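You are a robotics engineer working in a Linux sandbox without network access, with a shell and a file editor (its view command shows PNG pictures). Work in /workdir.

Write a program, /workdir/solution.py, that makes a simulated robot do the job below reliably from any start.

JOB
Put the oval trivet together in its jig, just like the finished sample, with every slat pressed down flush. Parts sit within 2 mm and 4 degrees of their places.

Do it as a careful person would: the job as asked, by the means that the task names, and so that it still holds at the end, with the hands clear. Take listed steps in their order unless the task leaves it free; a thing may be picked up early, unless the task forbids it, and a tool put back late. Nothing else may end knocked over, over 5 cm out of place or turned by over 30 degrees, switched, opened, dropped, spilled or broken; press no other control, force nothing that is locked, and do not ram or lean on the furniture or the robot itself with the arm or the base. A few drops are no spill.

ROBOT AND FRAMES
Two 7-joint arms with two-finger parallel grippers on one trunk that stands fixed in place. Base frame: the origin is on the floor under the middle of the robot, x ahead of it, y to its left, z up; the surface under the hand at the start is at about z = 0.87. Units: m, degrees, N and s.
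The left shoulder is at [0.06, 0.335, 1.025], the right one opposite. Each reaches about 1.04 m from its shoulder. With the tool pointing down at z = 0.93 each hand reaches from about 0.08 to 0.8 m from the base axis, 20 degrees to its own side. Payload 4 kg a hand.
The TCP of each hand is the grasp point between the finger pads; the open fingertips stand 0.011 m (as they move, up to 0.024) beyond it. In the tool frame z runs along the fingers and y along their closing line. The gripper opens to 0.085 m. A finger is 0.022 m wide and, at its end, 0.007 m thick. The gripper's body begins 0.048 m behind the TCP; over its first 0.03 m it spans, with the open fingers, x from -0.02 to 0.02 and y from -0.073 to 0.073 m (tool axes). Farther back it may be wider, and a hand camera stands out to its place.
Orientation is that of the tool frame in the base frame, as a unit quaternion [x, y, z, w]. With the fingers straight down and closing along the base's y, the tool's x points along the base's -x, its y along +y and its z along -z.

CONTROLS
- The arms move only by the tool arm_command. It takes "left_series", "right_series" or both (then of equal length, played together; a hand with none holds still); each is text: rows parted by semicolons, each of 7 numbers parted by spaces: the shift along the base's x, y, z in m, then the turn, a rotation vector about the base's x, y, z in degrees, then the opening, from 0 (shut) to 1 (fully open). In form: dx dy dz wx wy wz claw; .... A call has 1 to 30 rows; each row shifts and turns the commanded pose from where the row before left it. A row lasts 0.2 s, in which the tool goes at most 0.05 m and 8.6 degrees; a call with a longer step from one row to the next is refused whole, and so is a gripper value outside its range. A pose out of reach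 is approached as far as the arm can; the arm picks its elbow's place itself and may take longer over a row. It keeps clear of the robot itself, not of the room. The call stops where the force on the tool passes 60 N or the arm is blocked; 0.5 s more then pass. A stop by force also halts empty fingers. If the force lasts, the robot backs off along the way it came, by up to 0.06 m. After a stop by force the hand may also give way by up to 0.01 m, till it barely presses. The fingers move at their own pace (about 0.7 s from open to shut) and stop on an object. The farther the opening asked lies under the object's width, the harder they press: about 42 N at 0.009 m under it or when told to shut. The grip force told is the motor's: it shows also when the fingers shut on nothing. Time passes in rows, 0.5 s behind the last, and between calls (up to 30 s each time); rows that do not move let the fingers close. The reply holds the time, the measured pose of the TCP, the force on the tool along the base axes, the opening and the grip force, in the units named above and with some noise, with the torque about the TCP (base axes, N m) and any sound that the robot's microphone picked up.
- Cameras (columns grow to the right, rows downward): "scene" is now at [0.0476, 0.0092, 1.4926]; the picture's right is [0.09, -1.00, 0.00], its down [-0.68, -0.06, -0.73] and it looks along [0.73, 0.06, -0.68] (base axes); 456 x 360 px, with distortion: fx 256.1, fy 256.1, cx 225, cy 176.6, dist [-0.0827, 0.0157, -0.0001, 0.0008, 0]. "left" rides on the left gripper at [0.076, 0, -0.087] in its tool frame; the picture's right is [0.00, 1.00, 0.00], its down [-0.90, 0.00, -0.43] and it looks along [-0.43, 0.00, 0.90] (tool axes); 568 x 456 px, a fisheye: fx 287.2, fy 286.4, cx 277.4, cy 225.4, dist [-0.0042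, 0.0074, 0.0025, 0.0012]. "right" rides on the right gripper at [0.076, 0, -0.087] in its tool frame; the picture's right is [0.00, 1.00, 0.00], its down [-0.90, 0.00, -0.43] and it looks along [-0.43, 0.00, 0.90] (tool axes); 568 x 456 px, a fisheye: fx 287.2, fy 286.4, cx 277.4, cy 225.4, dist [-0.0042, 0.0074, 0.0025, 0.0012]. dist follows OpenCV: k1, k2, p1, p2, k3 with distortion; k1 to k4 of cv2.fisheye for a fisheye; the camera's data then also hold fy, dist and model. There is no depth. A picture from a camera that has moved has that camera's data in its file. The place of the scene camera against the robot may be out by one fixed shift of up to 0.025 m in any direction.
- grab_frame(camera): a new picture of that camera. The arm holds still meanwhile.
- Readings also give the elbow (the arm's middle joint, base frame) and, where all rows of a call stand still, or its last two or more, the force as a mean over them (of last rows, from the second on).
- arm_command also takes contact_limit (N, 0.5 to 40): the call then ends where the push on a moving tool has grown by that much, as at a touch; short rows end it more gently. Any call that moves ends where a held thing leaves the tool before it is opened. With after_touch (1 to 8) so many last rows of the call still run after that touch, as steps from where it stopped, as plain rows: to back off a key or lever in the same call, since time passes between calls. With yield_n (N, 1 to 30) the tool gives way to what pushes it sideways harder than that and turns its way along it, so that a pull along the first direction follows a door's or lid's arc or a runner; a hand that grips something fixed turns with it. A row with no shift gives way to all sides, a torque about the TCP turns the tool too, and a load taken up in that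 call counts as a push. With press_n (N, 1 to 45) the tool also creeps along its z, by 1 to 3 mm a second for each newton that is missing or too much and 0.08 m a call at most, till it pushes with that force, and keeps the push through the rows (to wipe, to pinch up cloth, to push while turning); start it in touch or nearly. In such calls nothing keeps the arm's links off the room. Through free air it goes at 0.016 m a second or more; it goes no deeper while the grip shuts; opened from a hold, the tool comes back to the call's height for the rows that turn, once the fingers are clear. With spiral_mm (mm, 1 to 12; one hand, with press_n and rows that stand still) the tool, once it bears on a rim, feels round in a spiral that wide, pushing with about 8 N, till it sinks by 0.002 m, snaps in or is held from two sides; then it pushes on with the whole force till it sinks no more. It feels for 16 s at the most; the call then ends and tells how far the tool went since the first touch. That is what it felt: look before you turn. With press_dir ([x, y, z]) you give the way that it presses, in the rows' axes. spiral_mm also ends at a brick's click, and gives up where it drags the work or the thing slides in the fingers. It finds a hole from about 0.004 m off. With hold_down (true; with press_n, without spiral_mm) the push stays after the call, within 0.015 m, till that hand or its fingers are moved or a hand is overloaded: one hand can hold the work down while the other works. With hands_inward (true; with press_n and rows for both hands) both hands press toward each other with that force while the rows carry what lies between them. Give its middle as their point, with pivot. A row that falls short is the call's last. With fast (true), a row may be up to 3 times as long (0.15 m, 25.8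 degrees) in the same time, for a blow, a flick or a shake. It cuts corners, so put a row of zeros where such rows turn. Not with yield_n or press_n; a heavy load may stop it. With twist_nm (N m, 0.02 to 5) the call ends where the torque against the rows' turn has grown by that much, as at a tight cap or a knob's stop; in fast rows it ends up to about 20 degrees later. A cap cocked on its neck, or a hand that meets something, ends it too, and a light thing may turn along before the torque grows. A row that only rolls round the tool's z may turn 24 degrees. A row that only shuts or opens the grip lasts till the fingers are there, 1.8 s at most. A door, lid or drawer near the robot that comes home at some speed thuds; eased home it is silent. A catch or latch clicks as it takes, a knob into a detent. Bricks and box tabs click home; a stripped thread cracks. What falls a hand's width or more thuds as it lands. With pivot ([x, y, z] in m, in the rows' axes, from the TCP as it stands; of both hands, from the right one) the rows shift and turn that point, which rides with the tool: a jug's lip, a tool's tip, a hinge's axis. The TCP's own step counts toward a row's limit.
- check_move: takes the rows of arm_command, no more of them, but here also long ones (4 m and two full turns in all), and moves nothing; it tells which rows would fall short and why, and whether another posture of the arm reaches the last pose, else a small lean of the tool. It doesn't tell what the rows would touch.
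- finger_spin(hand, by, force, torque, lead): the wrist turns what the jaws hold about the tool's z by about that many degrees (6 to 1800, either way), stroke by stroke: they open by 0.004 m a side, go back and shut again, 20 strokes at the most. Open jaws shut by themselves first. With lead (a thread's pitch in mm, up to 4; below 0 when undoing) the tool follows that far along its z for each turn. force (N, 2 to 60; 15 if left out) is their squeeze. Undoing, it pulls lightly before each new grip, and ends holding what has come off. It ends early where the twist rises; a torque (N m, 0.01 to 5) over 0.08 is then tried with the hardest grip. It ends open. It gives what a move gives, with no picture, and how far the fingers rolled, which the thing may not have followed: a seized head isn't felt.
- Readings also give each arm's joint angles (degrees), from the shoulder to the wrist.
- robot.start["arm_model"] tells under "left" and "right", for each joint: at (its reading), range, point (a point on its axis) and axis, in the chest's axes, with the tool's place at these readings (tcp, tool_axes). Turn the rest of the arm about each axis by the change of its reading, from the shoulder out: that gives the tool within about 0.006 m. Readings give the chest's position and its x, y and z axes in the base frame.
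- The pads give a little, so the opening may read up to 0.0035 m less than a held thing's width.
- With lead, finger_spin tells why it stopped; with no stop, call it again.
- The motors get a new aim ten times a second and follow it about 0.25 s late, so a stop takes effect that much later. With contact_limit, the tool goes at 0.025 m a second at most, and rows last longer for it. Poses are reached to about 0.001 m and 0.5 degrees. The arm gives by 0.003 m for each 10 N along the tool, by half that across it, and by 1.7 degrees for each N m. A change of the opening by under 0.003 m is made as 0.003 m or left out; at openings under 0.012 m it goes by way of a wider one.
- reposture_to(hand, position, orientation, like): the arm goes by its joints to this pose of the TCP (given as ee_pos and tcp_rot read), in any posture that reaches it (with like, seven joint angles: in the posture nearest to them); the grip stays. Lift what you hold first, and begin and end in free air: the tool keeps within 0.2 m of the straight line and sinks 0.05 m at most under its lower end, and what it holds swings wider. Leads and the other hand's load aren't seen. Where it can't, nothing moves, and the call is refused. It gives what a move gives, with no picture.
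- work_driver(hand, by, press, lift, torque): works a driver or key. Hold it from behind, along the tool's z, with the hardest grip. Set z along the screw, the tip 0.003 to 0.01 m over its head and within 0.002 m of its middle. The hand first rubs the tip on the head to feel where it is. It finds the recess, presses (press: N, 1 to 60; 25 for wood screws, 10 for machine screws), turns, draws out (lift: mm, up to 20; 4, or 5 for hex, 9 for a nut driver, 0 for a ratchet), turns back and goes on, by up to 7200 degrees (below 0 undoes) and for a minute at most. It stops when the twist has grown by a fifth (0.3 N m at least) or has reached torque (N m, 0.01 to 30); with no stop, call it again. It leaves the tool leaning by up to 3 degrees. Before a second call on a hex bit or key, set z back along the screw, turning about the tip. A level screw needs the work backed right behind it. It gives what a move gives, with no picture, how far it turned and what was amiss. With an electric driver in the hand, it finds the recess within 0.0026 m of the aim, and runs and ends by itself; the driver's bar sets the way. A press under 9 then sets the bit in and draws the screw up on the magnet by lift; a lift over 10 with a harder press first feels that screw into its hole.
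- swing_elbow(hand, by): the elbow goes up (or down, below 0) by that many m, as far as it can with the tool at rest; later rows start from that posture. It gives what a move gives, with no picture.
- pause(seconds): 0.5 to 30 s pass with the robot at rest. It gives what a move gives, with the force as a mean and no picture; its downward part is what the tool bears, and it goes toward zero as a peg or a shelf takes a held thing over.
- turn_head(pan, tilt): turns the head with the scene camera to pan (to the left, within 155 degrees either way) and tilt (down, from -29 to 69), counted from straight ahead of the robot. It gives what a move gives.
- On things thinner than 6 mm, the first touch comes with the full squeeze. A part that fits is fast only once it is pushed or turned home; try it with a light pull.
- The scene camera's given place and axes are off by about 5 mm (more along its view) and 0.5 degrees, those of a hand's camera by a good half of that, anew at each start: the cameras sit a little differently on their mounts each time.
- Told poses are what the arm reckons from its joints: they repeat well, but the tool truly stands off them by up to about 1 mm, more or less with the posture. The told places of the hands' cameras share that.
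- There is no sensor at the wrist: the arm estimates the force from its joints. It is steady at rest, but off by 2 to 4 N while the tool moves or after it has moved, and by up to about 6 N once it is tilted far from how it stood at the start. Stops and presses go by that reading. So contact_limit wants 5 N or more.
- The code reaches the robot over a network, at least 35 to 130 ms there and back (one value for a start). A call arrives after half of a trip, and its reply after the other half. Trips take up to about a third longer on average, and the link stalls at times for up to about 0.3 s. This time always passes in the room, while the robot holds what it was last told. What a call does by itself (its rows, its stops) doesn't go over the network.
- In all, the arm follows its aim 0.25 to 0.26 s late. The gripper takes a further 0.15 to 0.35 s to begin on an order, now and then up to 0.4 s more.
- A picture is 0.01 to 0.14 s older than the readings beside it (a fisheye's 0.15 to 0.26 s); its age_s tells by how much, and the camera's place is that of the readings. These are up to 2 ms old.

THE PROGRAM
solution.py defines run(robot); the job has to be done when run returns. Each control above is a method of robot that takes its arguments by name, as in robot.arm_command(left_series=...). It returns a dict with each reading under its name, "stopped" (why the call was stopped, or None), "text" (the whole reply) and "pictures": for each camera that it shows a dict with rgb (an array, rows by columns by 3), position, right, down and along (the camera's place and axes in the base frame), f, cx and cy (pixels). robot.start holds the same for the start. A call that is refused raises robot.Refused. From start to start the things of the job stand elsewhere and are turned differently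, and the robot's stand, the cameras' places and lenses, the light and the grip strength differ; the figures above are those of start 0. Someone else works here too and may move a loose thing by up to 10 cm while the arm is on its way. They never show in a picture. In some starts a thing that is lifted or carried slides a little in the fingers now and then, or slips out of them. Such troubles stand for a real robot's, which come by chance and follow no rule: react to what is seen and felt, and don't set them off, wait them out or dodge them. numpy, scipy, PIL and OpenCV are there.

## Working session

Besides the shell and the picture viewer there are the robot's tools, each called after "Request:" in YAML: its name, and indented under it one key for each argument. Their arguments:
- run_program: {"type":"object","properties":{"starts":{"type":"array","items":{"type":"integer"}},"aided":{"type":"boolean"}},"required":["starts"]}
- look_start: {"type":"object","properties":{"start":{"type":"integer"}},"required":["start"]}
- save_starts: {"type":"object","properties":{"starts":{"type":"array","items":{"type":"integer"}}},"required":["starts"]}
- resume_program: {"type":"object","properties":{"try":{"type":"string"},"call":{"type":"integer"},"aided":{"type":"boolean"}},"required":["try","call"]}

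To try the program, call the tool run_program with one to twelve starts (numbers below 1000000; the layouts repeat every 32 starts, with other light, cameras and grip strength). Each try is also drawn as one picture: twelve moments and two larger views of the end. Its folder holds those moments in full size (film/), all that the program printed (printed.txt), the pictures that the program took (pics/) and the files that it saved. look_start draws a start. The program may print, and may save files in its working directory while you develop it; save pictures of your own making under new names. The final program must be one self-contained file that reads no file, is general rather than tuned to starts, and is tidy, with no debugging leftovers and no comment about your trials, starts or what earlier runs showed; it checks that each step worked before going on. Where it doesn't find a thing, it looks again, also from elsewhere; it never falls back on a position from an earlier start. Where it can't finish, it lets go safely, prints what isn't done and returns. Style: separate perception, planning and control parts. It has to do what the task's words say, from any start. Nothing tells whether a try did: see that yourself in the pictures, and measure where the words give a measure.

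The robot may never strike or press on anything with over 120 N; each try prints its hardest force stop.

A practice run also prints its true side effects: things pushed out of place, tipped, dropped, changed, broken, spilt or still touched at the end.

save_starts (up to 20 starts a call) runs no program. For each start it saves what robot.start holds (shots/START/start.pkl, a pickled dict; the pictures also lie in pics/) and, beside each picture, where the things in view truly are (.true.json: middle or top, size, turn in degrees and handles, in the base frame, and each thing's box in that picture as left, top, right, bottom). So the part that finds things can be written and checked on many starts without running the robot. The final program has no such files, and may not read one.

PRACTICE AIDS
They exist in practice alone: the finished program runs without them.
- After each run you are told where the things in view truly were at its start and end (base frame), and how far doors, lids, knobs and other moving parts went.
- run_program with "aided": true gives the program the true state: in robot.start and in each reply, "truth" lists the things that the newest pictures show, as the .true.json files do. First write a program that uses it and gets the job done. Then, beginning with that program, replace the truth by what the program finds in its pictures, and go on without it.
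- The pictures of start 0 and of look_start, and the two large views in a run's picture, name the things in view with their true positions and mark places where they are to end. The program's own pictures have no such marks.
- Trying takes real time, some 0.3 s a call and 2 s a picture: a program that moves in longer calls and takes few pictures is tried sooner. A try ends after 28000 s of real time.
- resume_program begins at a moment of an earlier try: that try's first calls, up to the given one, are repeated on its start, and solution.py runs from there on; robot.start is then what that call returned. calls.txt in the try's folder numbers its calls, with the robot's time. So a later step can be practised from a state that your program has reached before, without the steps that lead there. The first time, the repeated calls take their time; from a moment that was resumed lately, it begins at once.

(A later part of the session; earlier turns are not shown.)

```bash
cd /workdir; cat src/_head.py src/a_geometry.py src/b_parts.py src/e_bench.py; cat dev/trace.py dev/show.sh
```

```text
"""Puts the oval trivet together in its jig."""

from collections import Counter
from functools import cached_property, lru_cache
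from itertools import chain, product
from typing import NamedTuple

import cv2
import numpy as np
from scipy.optimize import least_squares
from scipy.spatial.transform import Rotation
# ======================================================================
# Geometry
# ======================================================================

MM = 1e-3
UP = np.array([0.0, 0.0, 1.0])


def rigid(rotation=None, shift=(0.0, 0.0, 0.0)):
    """A pose as a 4 x 4 matrix."""
    pose = np.eye(4)
    if rotation is not None:
        pose[:3, :3] = rotation
    pose[:3, 3] = shift
    return pose


def moved(x=0.0, y=0.0, z=0.0):
    return rigid(None, (x, y, z))


def turned(axis, degrees):
    return rigid(Rotation.from_euler(axis, degrees, degrees=True).as_matrix())


def inverse(pose):
    return rigid(pose[:3, :3].T, -pose[:3, :3].T @ pose[:3, 3])


def carry(pose, points):
    return np.asarray(points) @ pose[:3, :3].T + pose[:3, 3]


def from_vector(vector):
    """The pose of a shift (m) followed by a rotation vector (rad)."""
    return rigid(Rotation.from_rotvec(vector[3:]).as_matrix(), vector[:3])


def to_vector(pose):
    return np.r_[pose[:3, 3], Rotation.from_matrix(pose[:3, :3]).as_rotvec()]


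def spread(millimetres, degrees):
    """Six standard deviations of a pose, in m and rad."""
    return np.r_[np.broadcast_to(millimetres, 3) * MM, np.radians(np.broadcast_to(degrees, 3))]


def apart(pose, other):
    """How far two poses differ (m), a turn counting as the way of a point 0.08 m from its axis."""
    change = to_vector(inverse(pose) @ other)
    return float(np.linalg.norm(change[:3]) + 0.08 * np.linalg.norm(change[3:]))


def heading(pose):
    """The direction of a pose's x axis on the table, in degrees."""
    return float(np.degrees(np.arctan2(pose[1, 0], pose[0, 0])))


def wrap(degrees, period=360.0):
    return (degrees + period / 2) % period - period / 2


def unit(vectors):
    return vectors / np.maximum(np.linalg.norm(vectors, axis=-1, keepdims=True), 1e-12)


def corners(box):
    return np.array(list(product(*np.asarray(box).T)))


def hidden_by(boxes, eye, points):
    """Which points lie behind one of the upright boxes, as seen from the eye."""
    ray = points - eye
    ray = np.where(np.abs(ray) < 1e-9, 1e-9, ray)[:, None, :]
    low, high = (boxes[:, 0] - eye) / ray, (boxes[:, 1] - eye) / ray
    enter = np.minimum(low, high).max(axis=2)
    leave = np.maximum(low, high).min(axis=2)
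    return ((enter < leave) & (enter < 1.0) & (leave > 0.0)).any(axis=1)


def grown(boxes, margin):
    return boxes + np.array([-1.0, 1.0])[:, None] * np.reshape(margin, (-1, 1, 1))


def distance_to(boxes, points):
    """Each point's distance from the nearest of the boxes, below zero inside."""
    out = np.maximum(boxes[:, 0] - points[:, None], points[:, None] - boxes[:, 1])
    return (np.linalg.norm(np.maximum(out, 0), axis=2) + np.minimum(out.max(axis=2), 0)).min(axis=1)
# ======================================================================
# The parts: drawings of the slats, the jig and the gripper
# ======================================================================

TABLE_Z = 0.870
BOARD_Z = 0.879
RIB_HEIGHT = 6 * MM
PLATE_Z = 0.890
PLATE_SIZE = (220 * MM, 286 * MM, 20 * MM)
POCKET = dict(side_gap=0.5 * MM, end_gap=0.85 * MM, side=5 * MM, end=6.2 * MM, reach=10 * MM,
              height=10.5 * MM, radius=2.4 * MM, plate_radius=0.8 * MM)
PITCH = 34 * MM
WIDTH = 12 * MM
HEIGHT = 24 * MM
NOTCH = 12.9 * MM
CHAMFER = 1.5 * MM


def cross_section(quarters):
    """A slat's width and height after so many quarter turns about its length."""
    return (HEIGHT, WIDTH) if quarters % 2 else (WIDTH, HEIGHT)


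class Shape:
    """A solid made of boxes, with sample points along its edges.

    Each sample has a tangent, the normals and widths of the two faces that meet in it, and
    the radius to which its edge is rounded.
    """

    def __init__(self):
        self.boxes = np.zeros((0, 2, 3))
        self.rounding = np.zeros(0)
        self.samples = np.zeros((0, 15))

    points = property(lambda self: self.samples[:, 0:3])
    tangents = property(lambda self: self.samples[:, 3:6])
    normals = property(lambda self: self.samples[:, 6:12].reshape(-1, 2, 3))
    widths = property(lambda self: self.samples[:, 12:14])
    radii = property(lambda self: self.samples[:, 14])

    def add_box(self, low, high, radius=0.0):
        self.boxes = np.concatenate([self.boxes, [np.sort([low, high], axis=0)]])
        self.rounding = np.append(self.rounding, radius)

    def add_edge(self, start, end, normals, widths, spacing, radius=0.0):
        start, end = np.array(start, float), np.array(end, float)
        count = max(1, int(round(np.linalg.norm(end - start) / spacing)))
        points = start + (np.arange(count)[:, None] + 0.5) / count * (end - start)
        rest = np.r_[unit(end - start), np.ravel(normals), widths, radius]
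        self.samples = np.vstack([self.samples, np.hstack([points, np.tile(rest, (count, 1))])])

    def add_rounded_block(self, low, high, radius, spacing):
        """A block with rounded edges that stands on something: only its top edges are sampled."""
        self.add_box(low, high, radius)
        core = grown(self.boxes[-1:], -radius)[0]
        for across, side in product((0, 1), (0, 1)):
            start, end = core[0].copy(), core[1].copy()
            start[across] = end[across] = core[side, across]
            start[2] = end[2]
            outward = np.eye(3)[across] * (2 * side - 1)
            self.add_edge(start, end, [UP, outward], [1.0, 1.0], spacing, radius)

    def add_shape(self, other, pose):
        """Takes in another shape that stands square to this one."""
        samples = other.samples.copy()
        samples[:, :12] = (samples[:, :12].reshape(-1, 3) @ pose[:3, :3].T).reshape(-1, 12)
        samples[:, :3] += pose[:3, 3]
        self.samples = np.vstack([self.samples, samples])
        self.boxes = np.concatenate([self.boxes, np.sort(carry(pose, other.boxes), axis=1)])
        self.rounding = np.append(self.rounding, other.rounding)


class Kind:
    """One kind of slat. In its own frame x runs along it and z is up in the finished trivet."""

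    def __init__(self, name, length, notches, upper, tint):
        self.name, self.length, self.upper, self.tint = name, length, upper, np.array(tint)
        self.notches = PITCH * (np.arange(notches) - (notches - 1) / 2)
        cuts = (self.notches[:, None] + [-NOTCH / 2, NOTCH / 2]).ravel()
        self.teeth = np.r_[-length / 2, cuts, length / 2].reshape(-1, 2)
        self.block = np.array([[-0.5], [0.5]]) * [length, WIDTH, HEIGHT]
        self.shape = self._draw()

    def _draw(self):
        shape, half = Shape(), self.length / 2
        tip = -HEIGHT / 2 if self.upper else HEIGHT / 2
        lip = tip - np.sign(tip) * CHAMFER
        shape.add_box([-half, -WIDTH / 2, -tip], [half, WIDTH / 2, 0.0])
        outline = [(-half, 0.0, -tip)]
        for start, end in self.teeth:
            first, last = start + CHAMFER * (start > -half), end - CHAMFER * (end < half)
            shape.add_box([start, -WIDTH / 2, -tip], [end, WIDTH / 2, lip])
            shape.add_box([first, -WIDTH / 2, -tip], [last, WIDTH / 2, tip])
            outline += [(start, 0.0, 0.0), (start, 0.0, tip), (end, 0.0, tip), (end, 0.0, 0.0)]
        outline = np.array(outline[:1] + outline[2:-1] + [(half, 0.0, -tip)])
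        sides = np.roll(outline, -1, axis=0) - outline
        lengths = np.linalg.norm(sides, axis=1)
        outward = unit(np.cross(sides, [0.0, np.sign(tip), 0.0]))
        across = np.array([0.0, WIDTH / 2, 0.0])
        for k, corner in enumerate(outline):
            at_mouth = corner[2] == tip and abs(corner[0]) < half
            middle = np.r_[corner[:2], lip] if at_mouth else corner
            shape.add_edge(middle - 0.75 * across, middle + 0.75 * across, [outward[k - 1], outward[k]],
                           [lengths[k - 1], lengths[k]], 2 * MM)
            inset = CHAMFER * unit(sides[k])
            for side in (-across, across):
                shape.add_edge(corner + side + inset, corner + side + sides[k] - inset,
                               [outward[k], unit(side)], [WIDTH, HEIGHT / 2], 3 * MM)
        return shape


# Each wood against the bench top, in logarithms: brightness, red over green, blue over green.
TINTS = dict(maple=(0.09, -0.04, 0.0), purpleheart=(-0.54, 0.16, 0.34), walnut=(-0.58, 0.11, 0.03),
             cherry=(-0.39, 0.21, -0.09), padauk=(-0.63, 0.42, 0.01))
TINT_SPREAD = np.array([0.16, 0.04, 0.04])

SHORT_MAPLE = Kind("short maple", 176 * MM, 5, False, TINTS["maple"])
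LONG_MAPLE = Kind("long maple", 244 * MM, 7, False, TINTS["maple"])
PURPLEHEART = Kind("purpleheart", 262 * MM, 7, False, TINTS["purpleheart"])
SHORT_WALNUT = Kind("short walnut", 104 * MM, 3, True, TINTS["walnut"])
CHERRY = Kind("cherry", 168 * MM, 5, True, TINTS["cherry"])
LONG_WALNUT = Kind("long walnut", 184 * MM, 5, True, TINTS["walnut"])
PADAUK = Kind("padauk", 190 * MM, 5, True, TINTS["padauk"])
LOWER_ROW = (SHORT_MAPLE, LONG_MAPLE, PURPLEHEART, LONG_MAPLE, SHORT_MAPLE)
UPPER_ROW = (SHORT_WALNUT, CHERRY, LONG_WALNUT, PADAUK, LONG_WALNUT, CHERRY, SHORT_WALNUT)
KINDS = tuple(dict.fromkeys(LOWER_ROW + UPPER_ROW))
LONGEST = max(kind.length for kind in KINDS)


def draw_jig(pocket):
    """The jig: its origin is the middle of the plate's top, its lower slats run along y."""
    shape = Shape()
    half = np.array(PLATE_SIZE) * [0.5, 0.5, 1.0]
    shape.add_rounded_block(-half, half * [1, 1, 0], pocket["plate_radius"], 6 * MM)
    inner = WIDTH / 2 + pocket["side_gap"]
    outer = inner + pocket["side"]
    for (row, kind), end in product(enumerate(LOWER_ROW), (-1, 1)):
        x = (row - 2) * PITCH
        mouth, stop = kind.length / 2 - pocket["reach"], kind.length / 2 + pocket["end_gap"]
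        back = stop + pocket["end"]
        for x0, x1, y0 in ((-outer, outer, stop), (-outer, -inner, mouth), (inner, outer, mouth)):
            shape.add_rounded_block([x + x0, end * y0, 0.0], [x + x1, end * back, pocket["height"]],
                                    pocket["radius"], 2 * MM)
    return shape


JIG = draw_jig(POCKET)


class Slot:
    """A slat's place in the jig's frame."""

    def __init__(self, kind, pose):
        self.kind, self.pose = kind, pose


LOWER_SLOTS = [Slot(LOWER_ROW[row], moved((row - 2) * PITCH, 0.0, HEIGHT / 2) @ turned("z", -90))
               for row in (4, 3, 2, 1, 0)]
UPPER_SLOTS = [Slot(UPPER_ROW[row], moved(0.0, (row - 3) * PITCH, HEIGHT / 2)) for row in (3, 2, 4, 1, 5, 0, 6)]
SLOTS = LOWER_SLOTS + UPPER_SLOTS


@lru_cache(None)
def draw_assembly(filled):
    """The jig with slats in the given slots."""
    shape = Shape()
    shape.add_shape(JIG, np.eye(4))
    for slot in filled:
        shape.add_shape(slot.kind.shape, slot.pose)
    return shape


FULL_OPENING = 85 * MM
FINGER_WIDTH = 22 * MM


def fingertip(opening):
    """How far the fingertips stand beyond the TCP."""
    return 24 * MM - 13 * MM * (max(opening - 10 * MM, 0.0) / (75 * MM)) ** 2


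def gripper_hulls(opening):
    """Corner points, in the tool frame, of convex solids that together cover the gripper."""
    tip, pad = fingertip(opening) / MM, opening / 2 / MM
    outlines = [(11, [(pad, tip), (pad + 7, tip), (pad + 15, tip - 14), (pad + 15, tip - 40), (pad, tip - 40)]),
                (14, [(pad + 2, tip - 37), (pad + 30, tip - 37), (75, -72), (70, -90), (30, -90)]),
                (19, [(pad + 1, tip - 42), (pad + 14, tip - 42), (22, -85), (6, -85)]),
                (37, [(0, -66), (22, -66), (40, -80), (40, -95), (0, -95)])]
    return [np.array([(end * half, side * y, z) for y, z in outline for end in (-1, 1)]) * MM
            for (half, outline), side in product(outlines, (-1, 1))]
# ======================================================================
# Perception: what is known about the bench
# ======================================================================

USUAL_TOPS = (BOARD_Z + HEIGHT,)
ALL_TOPS = (TABLE_Z + WIDTH, PLATE_Z + 2 * MM, PLATE_Z + 13 * MM, PLATE_Z + HEIGHT, PLATE_Z + HEIGHT + WIDTH,
            PLATE_Z + 2 * HEIGHT)
SURVEY_REACH = 0.3


class Bench:
    """The jig, the slots that are filled and the slats that lie about."""

    def __init__(self, jig):
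        self.jig, self.filled, self.loose = jig, [], []
        self.layout = jig

    assembly = property(lambda self: draw_assembly(tuple(self.filled)))

    def place_of(self, slot):
        return self.jig @ slot.pose

    def open_slots(self):
        return [slot for slot in SLOTS if slot not in self.filled]

    def missing(self):
        """The kinds of slat that are needed and have not been seen."""
        return Counter(slot.kind for slot in self.open_slots()) - Counter(slat.kind for slat in self.loose)

    def slats(self):
        return self.loose + [Slat(slot.kind, self.place_of(slot)) for slot in self.filled]

    def solids(self, but=None):
        return [(self.assembly, self.jig)] + [slat.solid for slat in self.loose if slat is not but]

    def forget(self, slat):
        self.loose = [other for other in self.loose if other is not slat]

    def has_room_for(self, slat):
        """Whether a slat could lie there: not in the finished sample, nor where another one is."""
        x, y, _ = carry(inverse(self.layout), slat.pose[:3, 3])
        return not (x > 0.17 and abs(y - 0.03) < 0.17) and not any(map(slat.overlaps, self.slats()))

    def take_in(self, pictures, centre, thorough):
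        """Checks the known slats around a place against new pictures, then looks for the missing ones."""
        for slat in list(self.loose):
            if np.linalg.norm(slat.pose[:2, 3] - centre) < SURVEY_REACH / 2:
                seen = examine(slat, pictures, self.solids(slat))
                if seen:
                    slat.pose = seen.pose
                else:
                    self.forget(slat)
        for tops, quarters in [(USUAL_TOPS, [0])] + [(ALL_TOPS, range(4))] * thorough:
            wanted = list(product(self.missing(), quarters))
            for slat in find_slats(pictures, centre, SURVEY_REACH, tops if wanted else (), wanted, self.solids(),
                                   self.has_room_for):
                if slat.kind in self.missing() and self.has_room_for(slat):
                    self.loose.append(slat)

    def confirm(self, slat, picture, lenient):
        """Refines a loose slat's pose from a close picture; False if the slat is not there."""
        prior = np.abs(np.kron(np.eye(2), turned("x", 90 * slat.quarters)[:3, :3])) @ spread((3, 3, 0.3), (0.3, 0.2, 2))
        fit = fit_shape(slat.kind.shape, slat.pose, [picture], prior, self.solids(slat), (6, 5, 4, 3, 2, 2))
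        there = fit.samples > 25 and fit.support > (0.45 if lenient else 0.6) and (lenient or fit.detail > 0.4)
        if there:
            slat.pose = fit.pose
        return there

    def sight_jig(self, picture, held):
        """The jig's pose as this picture has it, or None if it is not where it was."""
        others = self.solids()[1:] + held
        rough = fit_shape(self.assembly, self.jig, [picture], spread((3, 3, 0.7), (0.1, 0.1, 1)), others, (8, 6, 4, 3, 2))
        if rough.support < 0.6 or rough.samples < 40:
            return None
        if apart(level_jig(rough.pose), self.jig) > 2 * MM:
            self.jig = level_jig(rough.pose)
        return rough.pose

    def shows_seated(self, slot, pictures):
        """Whether the pictures show the slot's slat in its place."""
        rest = draw_assembly(tuple(other for other in self.filled if other is not slot))
        place = self.place_of(slot)
        fit = fit_shape(slot.kind.shape, place, pictures, spread(2, 1), [(rest, self.jig)])
        return fit.support > 0.55 and np.linalg.norm(fit.pose[:3, 3] - place[:3, 3]) < 3.5 * MM


def sight_held(kind, expected, picture):
    """The pose of the slat between the fingers, which may have slid in them; None if it is not clear."""
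    firm = fit_shape(kind.shape, expected, [picture], spread((1.5, 1, 0.4), (0.3, 0.25, 0.7)))
    if firm.support > 0.7 and firm.detail > 0.6:
        return firm.pose
    starts = [expected @ moved(x * MM, 0.0, z * MM) @ turned("y", pitch)
              for x, z, pitch in product((-8, 0, 8), (0, -5), (-5, 0, 5))]
    slid = max((fit_shape(kind.shape, start, [picture], spread((5, 1, 4), (0.3, 4, 0.7)), searches=(8, 6, 4, 3, 2, 2))
                for start in starts), key=lambda fit: fit.support + 0.5 * fit.detail)
    best = slid if slid.support + 0.5 * slid.detail > firm.support + 0.5 * firm.detail + 0.12 else firm
    return best.pose if best.support > 0.55 else None
# ---- development tracer (not part of the final program)
import pickle, builtins
np.set_printoptions(precision=1,suppress=True,linewidth=170,floatmode='fixed')
def pv(T): v=to_vector(T); return np.r_[v[:3]*1000,np.degrees(v[3:])]
class D: job=None; lines=[]; pics=[]; calls=0; goal=None; fits=[]
def tr(*a):
    D.lines.append('%d %.0fs '%(D.calls,D.link.state.get('clock',0))+' '.join(str(x) for x in a))
    open('trace.txt','a').write(D.lines[-1]+'\n')
def print(*a):
    tr('>>',*a)
    if 'slat is in' not in str(a[0]): builtins.print('%d'%D.calls,*[str(x)[:150] for x in a])
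def wrap_(cls,name):
    def deco(f):
        g=getattr(cls,name); setattr(cls,name,lambda self,*a,**k: f(g,self,*a,**k))
    return deco
@wrap_(Link,'call')
def _(g,self,control,**k):
    D.link=self; D.calls+=1; self.state['truth']=None; r=g(self,control,**k)
    snd=[l[:120] for l in r.get('text','').split('\n') if any(w in l for w in ('sound','heard','thud','click'))]
    if control=='swing_elbow': tr('  swing',k['hand'],np.array(r[k['hand']+'_elbow'])*1000)
    if snd: tr('   SOUND',snd)
    if r.get('stopped') and 'sank' not in r['stopped']: tr('   STOP',r['stopped'][:200])
    return r
@wrap_(Job,'__init__')
def _(g,self,robot): g(self,robot); D.job=self; D.link=self.arms['left'].link
@wrap_(Arm,'look')
def _(g,self):
    p=g(self); h=D.job.hold; b=D.job.bench
    D.pics.append(dict(call=D.calls,hand=self.hand,pose=p.pose,mount=self.mount,op=self.opening,truth=self.link.state.get('truth'),
        held=(h.kind.name,h.pose) if h else None,jig=b.jig if b else None,filled=[SLOTS.index(s) for s in b.filled] if b else [],loose=[(s.kind.name,s.pose) for s in b.loose] if b else []))
    pickle.dump(D.pics,open('log.pkl','wb')); return p
_fit=fit_shape
def fit_shape(*a,**k):
    f=_fit(*a,**k); D.fits.append(f); D.fits=D.fits[-30:]; return f
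def fs(f): return '(%.2f %.2f %d)'%(f.support,f.detail,f.samples)
def truth_of(kind,pose):
    T=[t for t in D.link.state.get('truth') or [] if t['name'].startswith(kind.name)]
    if not T: return ''
    t=min(T,key=lambda t:np.linalg.norm(t['centre']-pose[:3,3])); return 'true-est %s'%((t['centre']-pose[:3,3])@pose[:3,:3]*1000)
@wrap_(Job,'set_up')
def _(g,self):
    g(self); tr('jig',pv(self.bench.jig),*[pv(a.mount@inverse(CAMERA_MOUNT)) for a in self.arms.values()])
@wrap_(Bench,'take_in')
def _(g,self,pictures,centre,thorough):
    old=list(self.loose); g(self,pictures,centre,thorough)
    tr('survey',centre*1000,thorough,'gone',[s.kind.name for s in old if s not in self.loose],'new',['%s %s h%.0f q%d'%(s.kind.name,(s.pose[:3,3]*1000).round(),heading(s.pose),s.quarters) for s in self.loose if s not in old],'missing',[k.name for k in self.missing()])
@wrap_(Job,'carry_out')
def _(g,self,t):
    p=t.pick; D.goal=t.goal
    tr('==',p.slat.kind.name,p.hand,'tooth %.0f lean %d'%(p.grip.tooth*1000,p.grip.lean),'roll',p.roll,'op %.0f'%(p.opening*1000),'cost %.1f'%t.cost,'from',p.slat.pose[:3,3]*1000,'to',SLOTS.index(t.slot) if t.slot else t.goal[:3,3]*1000); return g(self,t)
@wrap_(Bench,'confirm')
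def _(g,self,slat,picture,lenient):
    o=slat.pose; r=g(self,slat,picture,lenient); tr('  confirm',r,fs(D.fits[-1]),pv(inverse(o)@D.fits[-1].pose),truth_of(slat.kind,slat.pose)); return r
_held=sight_held
def sight_held(kind,expected,picture):
    D.fits=[]; r=_held(kind,expected,picture)
    tr('  held',fs(D.fits[0]),'WIDE' if len(D.fits)>1 else '',None if r is None else pv(inverse(expected)@r),truth_of(kind,expected if r is None else r)); return r
@wrap_(Bench,'sight_jig')
def _(g,self,picture,held):
    o=self.jig; r=g(self,picture,held); tr('  jig ',fs(D.fits[-1]),pv(inverse(o)@D.fits[-1].pose)); return r
def after_press(self,tag):
    h=D.job.hold; t=[l.split(':')[-1] for l in self.link.state['text'].split('\n') if 'since the first' in l]
    tr('   press',tag,pv(inverse(D.goal)@h.pose)[[0,1,2,4,5]] if h else '%.1f'%((self.fingertip_height-PLATE_Z-HEIGHT)*1000),'F',np.array(self.reading('ft_force')))
@wrap_(Arm,'press')
def _(g,self,force,**k): g(self,force,**k); after_press(self,'%d:'%force)
@wrap_(Arm,'feel_around')
def _(g,self,r): g(self,r); after_press(self,'S%d:'%r)
@wrap_(Job,'line_up')
def _(g,self,slot,flip,height,within):
    D.goal=g(self,slot,flip,height,within); tr('  lined',pv(inverse(raised(D.goal,height))@self.hold.pose)); return D.goal
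@wrap_(Job,'check_trivet')
def _(g,self): tr('== check'); r=g(self); tr('  checked',r); return r
@wrap_(Planner,'handover')
def _(g,self,*a):
    r=g(self,*a); tr('  handover',r and ('%.1f'%r.cost,pv(r.frame),r.taker,'%.0f'%(r.grip.tooth*1000))); return r
@wrap_(Arm,'go')
def _(g,self,*w,**k):
    try: g(self,*w,**k)
    except Mishap as e:
        if 'short' in str(e): tr('  SHORT',pv(w[-1])[:3],pv(inverse(w[-1])@self.pose),'slack %.0f'%(self.reach.slack(w[-1])*1000),self.reading('joint angles'))
        raise
    e=np.array(self.reading('elbow'))
    if self.reach.side*e[1]>0.45 and e[0]<0.26: tr('  ELBOW',self.hand,e*1000)
@wrap_(Hold,'check')
def _(g,self):
    if not self.is_firm(): tr('  opening',self.arm.opening)
    g(self)
_run=run
def run(robot):
    _run(robot); T={}
    for c in ('scene','left','right'):
        for t in robot.grab_frame(camera=c).get('truth') or []:
            if 'slat' in t['name']: T[tuple(t['centre'])]=t
    if T and D.job.bench: builtins.print('tops',sorted(round(t['foot_top_z'][1]*1000-914) for t in T.values()))
#!/bin/bash
# compact trace: show.sh run_dir [pattern to drop]
grep -vE "${2:-jig  |confirm True|slat is in|held \(|as much as was asked}" /workdir/runs/$1/trace.txt | sed -e 's/ F \[[^]]*\]//; s/; the commanded pose.*//; s/stopped in row//; s/Trouble: the .* arm was stopped.*//; s/press/p/; s/cost/c/; s/tooth/t/; s/lean/l/; s/roll/r/; s/\[ */[/g' | cut -d' ' -f1,3- | tr -s ' ' | awk '{c=$1; $1=""} /^ ==/{printf "\n%s",c} {printf "%s;", substr($0,1,170)}'; echo
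```

```bash
cd /workdir; cat src/c_fitting.py src/d_finding.py
```

```text
# ======================================================================
# Perception: pictures, and drawings fitted to their edges
# ======================================================================

WIDE_SEARCH = (14, 12, 8, 6, 4, 3, 2, 2)


class Picture:
    """A picture with its lens, the camera's pose and a mask of the pixels that show the room."""

    def __init__(self, data):
        self.image = cv2.GaussianBlur(np.asarray(data["rgb"], np.float32), (0, 0), 0.6)
        self.focal = np.array([data["f"], data.get("fy", data["f"])], float)
        self.centre = np.array([data["cx"], data["cy"]], float)
        self.dist = np.r_[data.get("dist", []), np.zeros(5)]
        self.fisheye = data.get("model") == "fisheye"
        axes = Rotation.from_matrix(np.column_stack([data["right"], data["down"], data["along"]]))
        self.pose = rigid(axes.as_matrix(), data["position"])
        self.clear = np.zeros(self.image.shape[:2], np.uint8)
        self.clear[4:-4, 4:-4] = 1
        if self.fisheye:
            disc = np.zeros_like(self.clear)
            self.clear &= cv2.circle(disc, tuple(int(v) for v in self.centre), int(0.98 * self.focal[0]), 1, -1)

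    @cached_property
    def bench(self):
        """The colour of the bench top, which is the commonest bright and warm one."""
        colours = self.image[::4, ::4].reshape(-1, 3)
        warm = colours[colours[:, 0] > 1.2 * colours[:, 2] + 10.0]
        warm = warm if len(warm) else colours
        return np.median(warm[warm[:, 1] >= np.percentile(warm[:, 1], 40)], axis=0) + 3.0

    def pixels(self, local):
        """Where points given in the camera's frame show."""
        k, flat, depth = self.dist, local[..., :2], local[..., 2:]
        if self.fisheye:
            radius = np.linalg.norm(flat, axis=-1, keepdims=True) + 1e-12
            angle = np.minimum(np.arctan2(radius, depth), 1.6)
            square = angle ** 2
            bent = flat / radius * angle * (1 + square * (k[0] + square * (k[1] + square * (k[2] + square * k[3]))))
        else:
            flat = np.clip(flat / np.maximum(depth, 1e-3), -1.5, 1.5)
            square = (flat ** 2).sum(axis=-1, keepdims=True)
            bent = (flat * (1 + square * (k[0] + square * (k[1] + square * k[4])) + 2 * flat @ k[[3, 2], None])
                    + square * k[[3, 2]])
        return bent * self.focal + self.centre

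    def project(self, points):
        return self.pixels(carry(inverse(self.pose), points))

    def shows(self, pixels):
        column = np.clip(np.rint(pixels[..., 0]).astype(int), 0, self.clear.shape[1] - 1)
        row = np.clip(np.rint(pixels[..., 1]).astype(int), 0, self.clear.shape[0] - 1)
        return self.clear[row, column] > 0

    def colours(self, pixels):
        """The colours at an array of pixels with two leading axes."""
        return cv2.remap(self.image, pixels.astype(np.float32), None, cv2.INTER_LINEAR,
                         borderMode=cv2.BORDER_REPLICATE)

    def mask_gripper(self, mount, opening, margin):
        covered = np.zeros_like(self.clear)
        for hull in gripper_hulls(opening):
            dense = np.concatenate([hull, ((hull[:, None] + hull) / 2).reshape(-1, 3)])
            outline = cv2.convexHull(np.rint(self.pixels(carry(inverse(mount), dense))).astype(np.int32))
            cv2.fillConvexPoly(covered, outline, 1)
        self.clear[cv2.dilate(covered, np.ones((2 * margin + 1,) * 2, np.uint8)) > 0] = 0


class Outline:
    """Those edge samples of a shape that a picture should show clearly."""

    def __init__(self, shape, pose, picture, others=()):
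        self.picture = picture
        to_camera = inverse(picture.pose) @ pose
        eye = inverse(to_camera)[:3, 3]
        sight = eye - shape.points
        reach = np.linalg.norm(sight, axis=1)
        facing = np.einsum("nfk,nk->nf", shape.normals, sight) / reach[:, None]
        sideways = unit(np.cross(shape.tangents, sight))
        sideways *= np.sign(np.einsum("nfk,nk->n", shape.normals, sideways))[:, None]
        points = shape.points + shape.radii[:, None] * sideways
        slant = np.maximum(np.linalg.norm(np.cross(shape.tangents, sight), axis=1) / reach, 1e-6)
        face_pixels = facing * shape.widths * (picture.focal[0] / reach / slant)[:, None]
        crowded = ((face_pixels > 0.7) & (face_pixels < 2.8)).any(axis=1)
        fronts = (facing > 0).sum(axis=1)
        keep = np.where(shape.radii > 0, fronts == 1, fronts > 0) & ~crowded & (slant > 0.3)
        keep &= picture.shows(picture.pixels(carry(to_camera, points)))
        index = np.flatnonzero(keep)
        index = index[~hidden_by(grown(shape.boxes, -0.15 * MM - 0.35 * shape.rounding), eye, points[index])]
        for other, other_pose in others:
            into = inverse(other_pose) @ pose
            lifted = points[index] + 1.5 * MM * unit(sight[index])
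            index = index[~hidden_by(grown(other.boxes, 0.3 * MM), carry(into, eye), carry(into, lifted))]
        self.index, self.points, self.tangents = index, points[index], shape.tangents[index]

    def measure(self, pose, search):
        """Looks up to `search` pixels to either side of each sample for the picture's edge.

        Gives how far off it lies (pixels), its contrast, and how a small change of the pose
        would move the sample toward it.
        """
        picture, step = self.picture, 0.5
        to_camera = inverse(picture.pose) @ pose
        nudged = self.points + np.vstack([np.zeros(3), 1e-5 * np.eye(3)])[:, None]
        at = picture.pixels(carry(to_camera, nudged))
        slopes = (at[1:] - at[0]) / 1e-5
        along = unit(np.einsum("knp,nk->np", slopes, self.tangents))
        normal = along[:, ::-1] * [1, -1]
        gradient = np.einsum("knp,np->nk", slopes, normal)
        offsets = np.arange(-search - 3 * step, search + 3.1 * step, step)
        line = at[0][:, None] + offsets[:, None] * normal[:, None]
        profile = sum(picture.colours(line + slide * along[:, None]) for slide in (-1.2, 0.0, 1.2)) / 3
        change = np.linalg.norm(profile[:, 4:] - profile[:, :-4], axis=2)
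        change /= np.linalg.norm(profile, axis=2).mean(axis=1, keepdims=True) + 25.0
        before, middle, after = change[:, :-2], change[:, 1:-1], change[:, 2:]
        offsets = offsets[3:-3]
        peaks = np.where((middle >= before) & (middle > after), middle, 0.0)
        best = np.argmax(np.sqrt(peaks) * np.exp(-0.5 * (offsets / (0.8 * search)) ** 2), axis=1)
        pick = np.arange(len(best)), best
        bend = np.minimum(before[pick] - 2 * middle[pick] + after[pick], -1e-9)
        miss = offsets[best] + step * np.clip(0.5 * (before[pick] - after[pick]) / bend, -0.5, 0.5)
        return miss, peaks[pick], np.hstack([gradient, np.cross(self.points, gradient)])


class Fit(NamedTuple):
    pose: np.ndarray
    support: float
    detail: float
    samples: int


def fit_shape(shape, pose, pictures, prior, others=(), searches=(5, 4, 3, 2, 2), prior_pose=None):
    """Moves a shape till its edges lie on the pictures' edges.

    `prior` holds the six standard deviations of the pose, in the shape's own axes. `support` is
    the share of the expected edge samples that were found within a pixel, `detail` the same for
    the edges that cross the shape's x axis.
    """
    prior_pose = pose if prior_pose is None else prior_pose
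    stiffness = np.diag(prior ** -2.0)
    for turn, search in enumerate(searches):
        if turn % 2 == 0:
            outlines = [Outline(shape, pose, picture, others) for picture in pictures]
        measured = [outline.measure(pose, search) for outline in outlines if len(outline.index)]
        if not measured:
            return Fit(pose, 0.0, 0.0, 0)
        miss, contrast, jacobian = (np.concatenate(part) for part in zip(*measured))
        trust = np.clip((contrast - 0.025) / 0.1, 0.0, 1.0)
        drift, change = to_vector(inverse(prior_pose) @ pose), np.zeros(6)
        for scale in np.array([0.6, 0.35, 0.2, 0.2]) * search:
            weight = trust / (1 + ((miss - jacobian @ change) / scale) ** 2) / 0.6 ** 2
            information = jacobian.T @ (weight[:, None] * jacobian)
            change = np.linalg.solve(information + stiffness, jacobian.T @ (weight * miss) - stiffness @ drift)
        pose = pose @ from_vector(change)
    found = (np.abs(miss - jacobian @ change) < 1.0) & (contrast > 0.045)
    crossing = np.concatenate([np.abs(outline.tangents[:, 0]) < 0.5 for outline in outlines])
    return Fit(pose, float(found.mean()), found[crossing].sum() / max(crossing.sum(), 1), len(found))
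# ======================================================================
# Perception: finding the jig and the slats
# ======================================================================

class Ground:
    """A square grid of cells on a level plane, onto which pictures are laid."""

    def __init__(self, centre, reach, cell):
        self.centre, self.cell = np.array(centre[:2], float), cell
        self.half = int(round(reach / cell))
        steps = np.arange(-self.half, self.half + 1) * cell
        self.points = self.centre + np.stack(np.meshgrid(steps, steps), axis=-1)

    def lay(self, picture, height):
        """The picture's colours in the cells, and which cells it shows."""
        pixels = picture.project(np.dstack([self.points, np.full(self.points.shape[:2], height)]))
        return picture.colours(pixels), picture.shows(pixels)

    def cut(self, layer, centre, direction, size):
        """A piece of a layer, `size` cells long and wide, whose rows run in the given direction."""
        axes = turned("z", direction)[:2, :2]
        origin = (np.asarray(centre) - self.centre) / self.cell + self.half - axes @ (np.array(size) - 1) / 2
        return cv2.warpAffine(layer, np.column_stack([axes, origin]), size,
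                              flags=cv2.INTER_LINEAR | cv2.WARP_INVERSE_MAP)

    def place(self, piece, centre, direction, row, column):
        """Where a cell of such a piece lies."""
        cells = np.array([column, row]) - (np.array(piece.shape[1::-1]) - 1) / 2
        return np.asarray(centre) + turned("z", direction)[:2, :2] @ cells * self.cell


def level_jig(pose):
    """The jig flat on the table, with its x axis pointing away from the robot."""
    return moved(pose[0, 3], pose[1, 3], PLATE_Z) @ turned("z", wrap(heading(pose), 180.0))


def find_jig(pictures, shape):
    """The jig's pose: a blue rectangle of its size whose edges fit the drawing `shape`."""
    ground = Ground((0.62, 0.0), 0.5, 4 * MM)
    blue = np.zeros(ground.points.shape[:2], np.float32)
    seen = np.zeros_like(blue)
    for picture in pictures:
        colours, shown = ground.lay(picture, PLATE_Z)
        blue += shown * np.clip((colours[..., 2] - colours[..., 0]) / (colours.sum(axis=2) + 40.0), -0.2, 0.05)
        seen += shown
    blue = np.where(seen > 0, blue / np.maximum(seen, 1), -0.08).astype(np.float32)
    inner = np.rint(np.array(PLATE_SIZE[:2]) / ground.cell).astype(int) // 2 * 2 + 1
    ring = np.prod(inner + 8) - np.prod(inner)
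    guesses = []
    for direction in range(-90, 90, 3):
        piece = ground.cut(blue, ground.centre, direction, blue.shape)
        inside, around = (cv2.boxFilter(piece, -1, tuple(size), normalize=False) for size in (inner, inner + 8))
        score = inside / np.prod(inner) - (around - inside) / ring
        row, column = np.unravel_index(np.argmax(score), score.shape)
        guesses.append((score[row, column], direction, ground.place(piece, ground.centre, direction, row, column)))
    for _, direction, place in sorted(guesses, key=lambda guess: -guess[0])[:4]:
        guess = moved(*place, PLATE_Z) @ turned("z", direction)
        fits = [fit_shape(shape, guess, [picture], spread((8, 8, 3), (0.4, 0.4, 3)), searches=WIDE_SEARCH)
                for picture in pictures]
        best = max(fits, key=lambda fit: fit.support * min(fit.samples, 150))
        if best.support > 0.55 and best.samples > 80:
            return level_jig(best.pose)
    return None


def calibrate(pictures, jig, mount):
    """A hand camera's true mount and the jig's pose as that arm reckons it, from views of the jig."""
    views = []
    for picture in pictures:
        fit = fit_shape(JIG, jig, [picture], spread(6, 1.5), searches=WIDE_SEARCH)
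        if fit.support > 0.7 and fit.samples > 100:
            views.append((picture.tool, inverse(picture.pose) @ fit.pose))

    def misses(change):
        to_jig, new_mount = inverse(jig @ from_vector(change[6:])), from_vector(change[:6]) @ mount
        per_view = [to_vector(to_jig @ tool @ new_mount @ view) / spread(0.25, (0.12, 0.12, 0.06))
                    for tool, view in views]
        priors = change / np.r_[spread(3, 0.4), spread((20, 20, 0.8), (0.1, 0.1, 10))]
        return np.concatenate(per_view + [priors])

    while len(views) >= 4:
        change = least_squares(misses, np.zeros(12), x_scale=1e-3, loss="soft_l1", f_scale=2.0).x
        worst = np.abs(misses(change)[:-12]).reshape(-1, 6).max(axis=1)
        if worst.max() < 4.0:
            return from_vector(change[:6]) @ mount, jig @ from_vector(change[6:])
        del views[int(np.argmax(worst))]
    return None


class Slat:
    """A loose slat that has been seen, with its pose."""

    def __init__(self, kind, pose, merit=0.0):
        self.kind, self.pose, self.merit = kind, pose, merit

    solid = property(lambda self: (self.kind.shape, self.pose))
    bottom = property(lambda self: carry(self.pose, corners(self.kind.block))[:, 2].min())

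    @property
    def quarters(self):
        """By how many quarter turns about its length the slat is off from standing as in the trivet."""
        return int(round(np.arctan2(self.pose[2, 1], self.pose[2, 2]) / (np.pi / 2))) % 4

    def core(self):
        """Points along the slat's middle line."""
        half = self.kind.length / 2 - 5 * MM
        return carry(self.pose, np.linspace(-half, half, 25)[:, None] * [1.0, 0.0, 0.0])

    def gaps_to(self, other):
        """How far the points of this slat's middle line are from another slat."""
        return distance_to(other.kind.block[None], carry(inverse(other.pose), self.core()))

    def overlaps(self, other):
        return max(np.mean(gaps < 4.5 * MM) for gaps in (self.gaps_to(other), other.gaps_to(self))) > 0.25

    def laid_flat(self):
        """The nearest pose in which it rests level on the table, a board or the jig's plate."""
        half = cross_section(self.quarters)[1] / 2
        height = min(np.array([TABLE_Z, BOARD_Z, PLATE_Z]) + half, key=lambda z: abs(z - self.pose[2, 3]))
        return moved(*self.pose[:2, 3], height) @ turned("z", heading(self.pose)) @ turned("x", 90 * self.quarters)


def edge_map(ground, pictures, height):
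    """For each cell, how clearly and in which direction an edge runs there at that height.

    The direction is held as the cosine and sine of twice its angle, so that maps can be averaged.
    """
    total = np.zeros((*ground.points.shape[:2], 2), np.float32)
    weights = np.full(ground.points.shape[:2], 0.1, np.float32)
    for picture in pictures:
        colours, shown = ground.lay(picture, height)
        rise = picture.pose[2, 3] - height
        weight = shown * (rise ** 2 / (rise ** 2 + ((ground.points - picture.pose[:2, 3]) ** 2).sum(axis=2))) ** 1.5
        logs = np.log(colours + 25.0)
        dx, dy = cv2.Sobel(logs, -1, 1, 0, scale=1 / 8), cv2.Sobel(logs, -1, 0, 1, scale=1 / 8)
        xx, yy, xy = (dx * dx).sum(axis=2), (dy * dy).sum(axis=2), (dx * dy).sum(axis=2)
        power = xx + yy + 1e-9
        ridge = power / cv2.dilate(power, np.ones((3, 3), np.uint8))
        total += (weight * ridge / (power + 0.04 ** 2))[..., None] * np.dstack([yy - xx, -2 * xy])
        weights += weight
    edges = total / weights[..., None]
    return edges - cv2.GaussianBlur(edges, (0, 0), 2.5)


def edges_along(ground, edges, centre, direction, size):
    """A piece of an edge map: above zero where edges run along its rows, below where they cross them."""
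    twice = np.radians(2 * direction)
    return ground.cut(edges, centre, direction, size) @ np.array([np.cos(twice), np.sin(twice)], np.float32)


def find_bars(ground, edges, width, count):
    """Places and directions where two straight edges run side by side, `width` apart."""
    apart, bars = int(round(width / 2 / ground.cell)), []
    for direction in range(0, 180, 2):
        piece = edges_along(ground, edges, ground.centre, direction, edges.shape[:2])
        lines = cv2.blur(piece, (int(0.1 / ground.cell) | 1, 1))
        score = np.minimum(np.roll(lines, apart, axis=0), np.roll(lines, -apart, axis=0))
        peaks = np.argwhere((score > 0.06) & (score == cv2.dilate(score, np.ones((5, 61), np.uint8))))
        bars += [(score[row, column], ground.place(piece, ground.centre, direction, row, column), direction)
                 for row, column in peaks]
    kept = []
    for _, place, direction in sorted(bars, key=lambda bar: -bar[0]):
        offsets = [(turned("z", -way)[:2, :2] @ (place - at), wrap(direction - way, 180.0)) for at, way in kept]
        if not any(abs(x) < 0.07 and abs(y) < 4 * MM + 0.07 * abs(x) and abs(turn) < 7 for (x, y), turn in offsets):
            kept.append((place, direction))
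            if len(kept) == count:
                break
    return kept


@lru_cache(None)
def top_template(kind, quarters, cell):
    """Weights for the edges of a slat's uppermost face, and against edges that run on past its ends."""
    attitude = turned("x", 90 * quarters)
    points, tangents = carry(attitude, kind.shape.points), carry(attitude, kind.shape.tangents)
    level = (points[:, 2] > points[:, 2].max() - 1.1 * CHAMFER) & (np.abs(tangents[:, 2]) < 0.5)
    weights = np.where(np.abs(tangents[level, 0]) > 0.5, 1.0, -1.0)
    side = np.abs(points[:, 1]).max()
    beyond = [(end * (kind.length / 2 + gap * MM), y) for end in (-1, 1) for gap in range(4, 20, 3)
              for y in (-side, side)]
    half = np.array([LONGEST / 2 + 22 * MM, 15 * MM]) // cell
    template = np.zeros((2 * half[::-1] + 1).astype(int), np.float32)
    cells = np.rint(np.vstack([points[level, :2], beyond]) / cell + half).astype(int)
    np.add.at(template, (cells[:, 1], cells[:, 0]), np.r_[weights, np.full(len(beyond), -0.7)])
    return template, len(weights)


def guess_slats(ground, edges, top, wanted):
    """Rough poses for those (kind, quarters) pairs whose top faces, at the height `top`, match the edges."""
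    guesses = []
    for lying in (0, 1):
        pairs = [(kind, quarters) for kind, quarters in wanted if quarters % 2 == lying]
        width, height = cross_section(lying)
        for place, rough in find_bars(ground, edges, width, 30) if pairs else ():
            matches = {}
            for direction in rough + np.array([-2.0, -1.0, 0.0, 1.0, 2.0]):
                piece = edges_along(ground, edges, place, direction, (int(0.56 / ground.cell) | 1, 27))
                for kind, quarters in pairs:
                    template, samples = top_template(kind, quarters, ground.cell)
                    score = cv2.matchTemplate(piece, template, cv2.TM_CCORR)
                    row, column = np.unravel_index(np.argmax(score), score.shape)
                    merit = score[row, column] - 0.08 * samples
                    if merit > getattr(matches.get((kind, quarters)), "merit", 0.0):
                        pose = moved(*ground.place(score, place, direction, row, column), top - height / 2)
                        pose = pose @ turned("z", direction) @ turned("x", 90 * quarters)
                        matches[kind, quarters] = Slat(kind, pose, merit)
            guesses += sorted(matches.values(), key=lambda slat: -slat.merit)[:4]
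    return guesses


def off_colour(slat, pictures):
    """By how many standard deviations the slat's uppermost face differs from its kind of wood."""
    face = np.argmax(np.abs(slat.pose[2, :3]))
    spots = slat.kind.teeth.mean(axis=1)[:, None] * [1.0, 0.0, 0.0]
    spots[:, face] += np.sign(slat.pose[2, face]) * (0.0, WIDTH / 2, HEIGHT / 2)[face]
    logs = []
    for picture in pictures:
        pixels = picture.project(carry(slat.pose, spots))
        logs += list(np.log((picture.colours(pixels[None])[0][picture.shows(pixels)] + 3.0) / picture.bench))
    if not logs:
        return np.inf
    red, green, blue = np.median(logs, axis=0)
    tint = np.array([(red + green + blue) / 3, red - green, blue - green])
    return float(np.linalg.norm((tint - slat.kind.tint) / TINT_SPREAD))


def examine(guess, pictures, solids):
    """The slat fitted to the pictures, or None if they do not bear the guess out."""
    kind = guess.kind
    fit = fit_shape(kind.shape, guess.pose, pictures, spread(4, (4, 3, 3)), solids)
    if fit.support < 0.55 or fit.samples < 120:
        return None
    flat = fit_shape(kind.shape, Slat(kind, fit.pose).laid_flat(), pictures, spread(2, 0.5) * [1, 1, 0.02, 0.05, 0.02, 1],
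                     solids, (3, 2, 2))
    fit = flat if flat.support > fit.support - 0.04 else fit
    slat = Slat(kind, fit.pose)
    colour = off_colour(slat, pictures)
    slat.merit = fit.samples * (fit.support - 0.45 - 0.03 * colour)
    sound = fit.support > 0.6 and fit.detail > 0.55 and fit.support + fit.detail > 1.3 and colour < 4.0
    return slat if sound and slat.bottom > TABLE_Z - 2.5 * MM else None


def find_slats(pictures, centre, reach, tops, wanted, solids, possible):
    """Slats around a place, the clearest first; several may claim one spot.

    `tops` are the heights at which to look for their uppermost faces, `wanted` the (kind, quarters)
    pairs to look for, `solids` what may hide them, and `possible` tells where a slat can be at all.
    """
    ground, found = Ground(centre, reach, 1.5 * MM), []
    for top in tops:
        for guess in guess_slats(ground, edge_map(ground, pictures, top), top, wanted):
            if possible(guess) and off_colour(guess, pictures) < 5.0:
                found.append(examine(guess, pictures, solids))
    return sorted(filter(None, found), key=lambda slat: -slat.merit)
```

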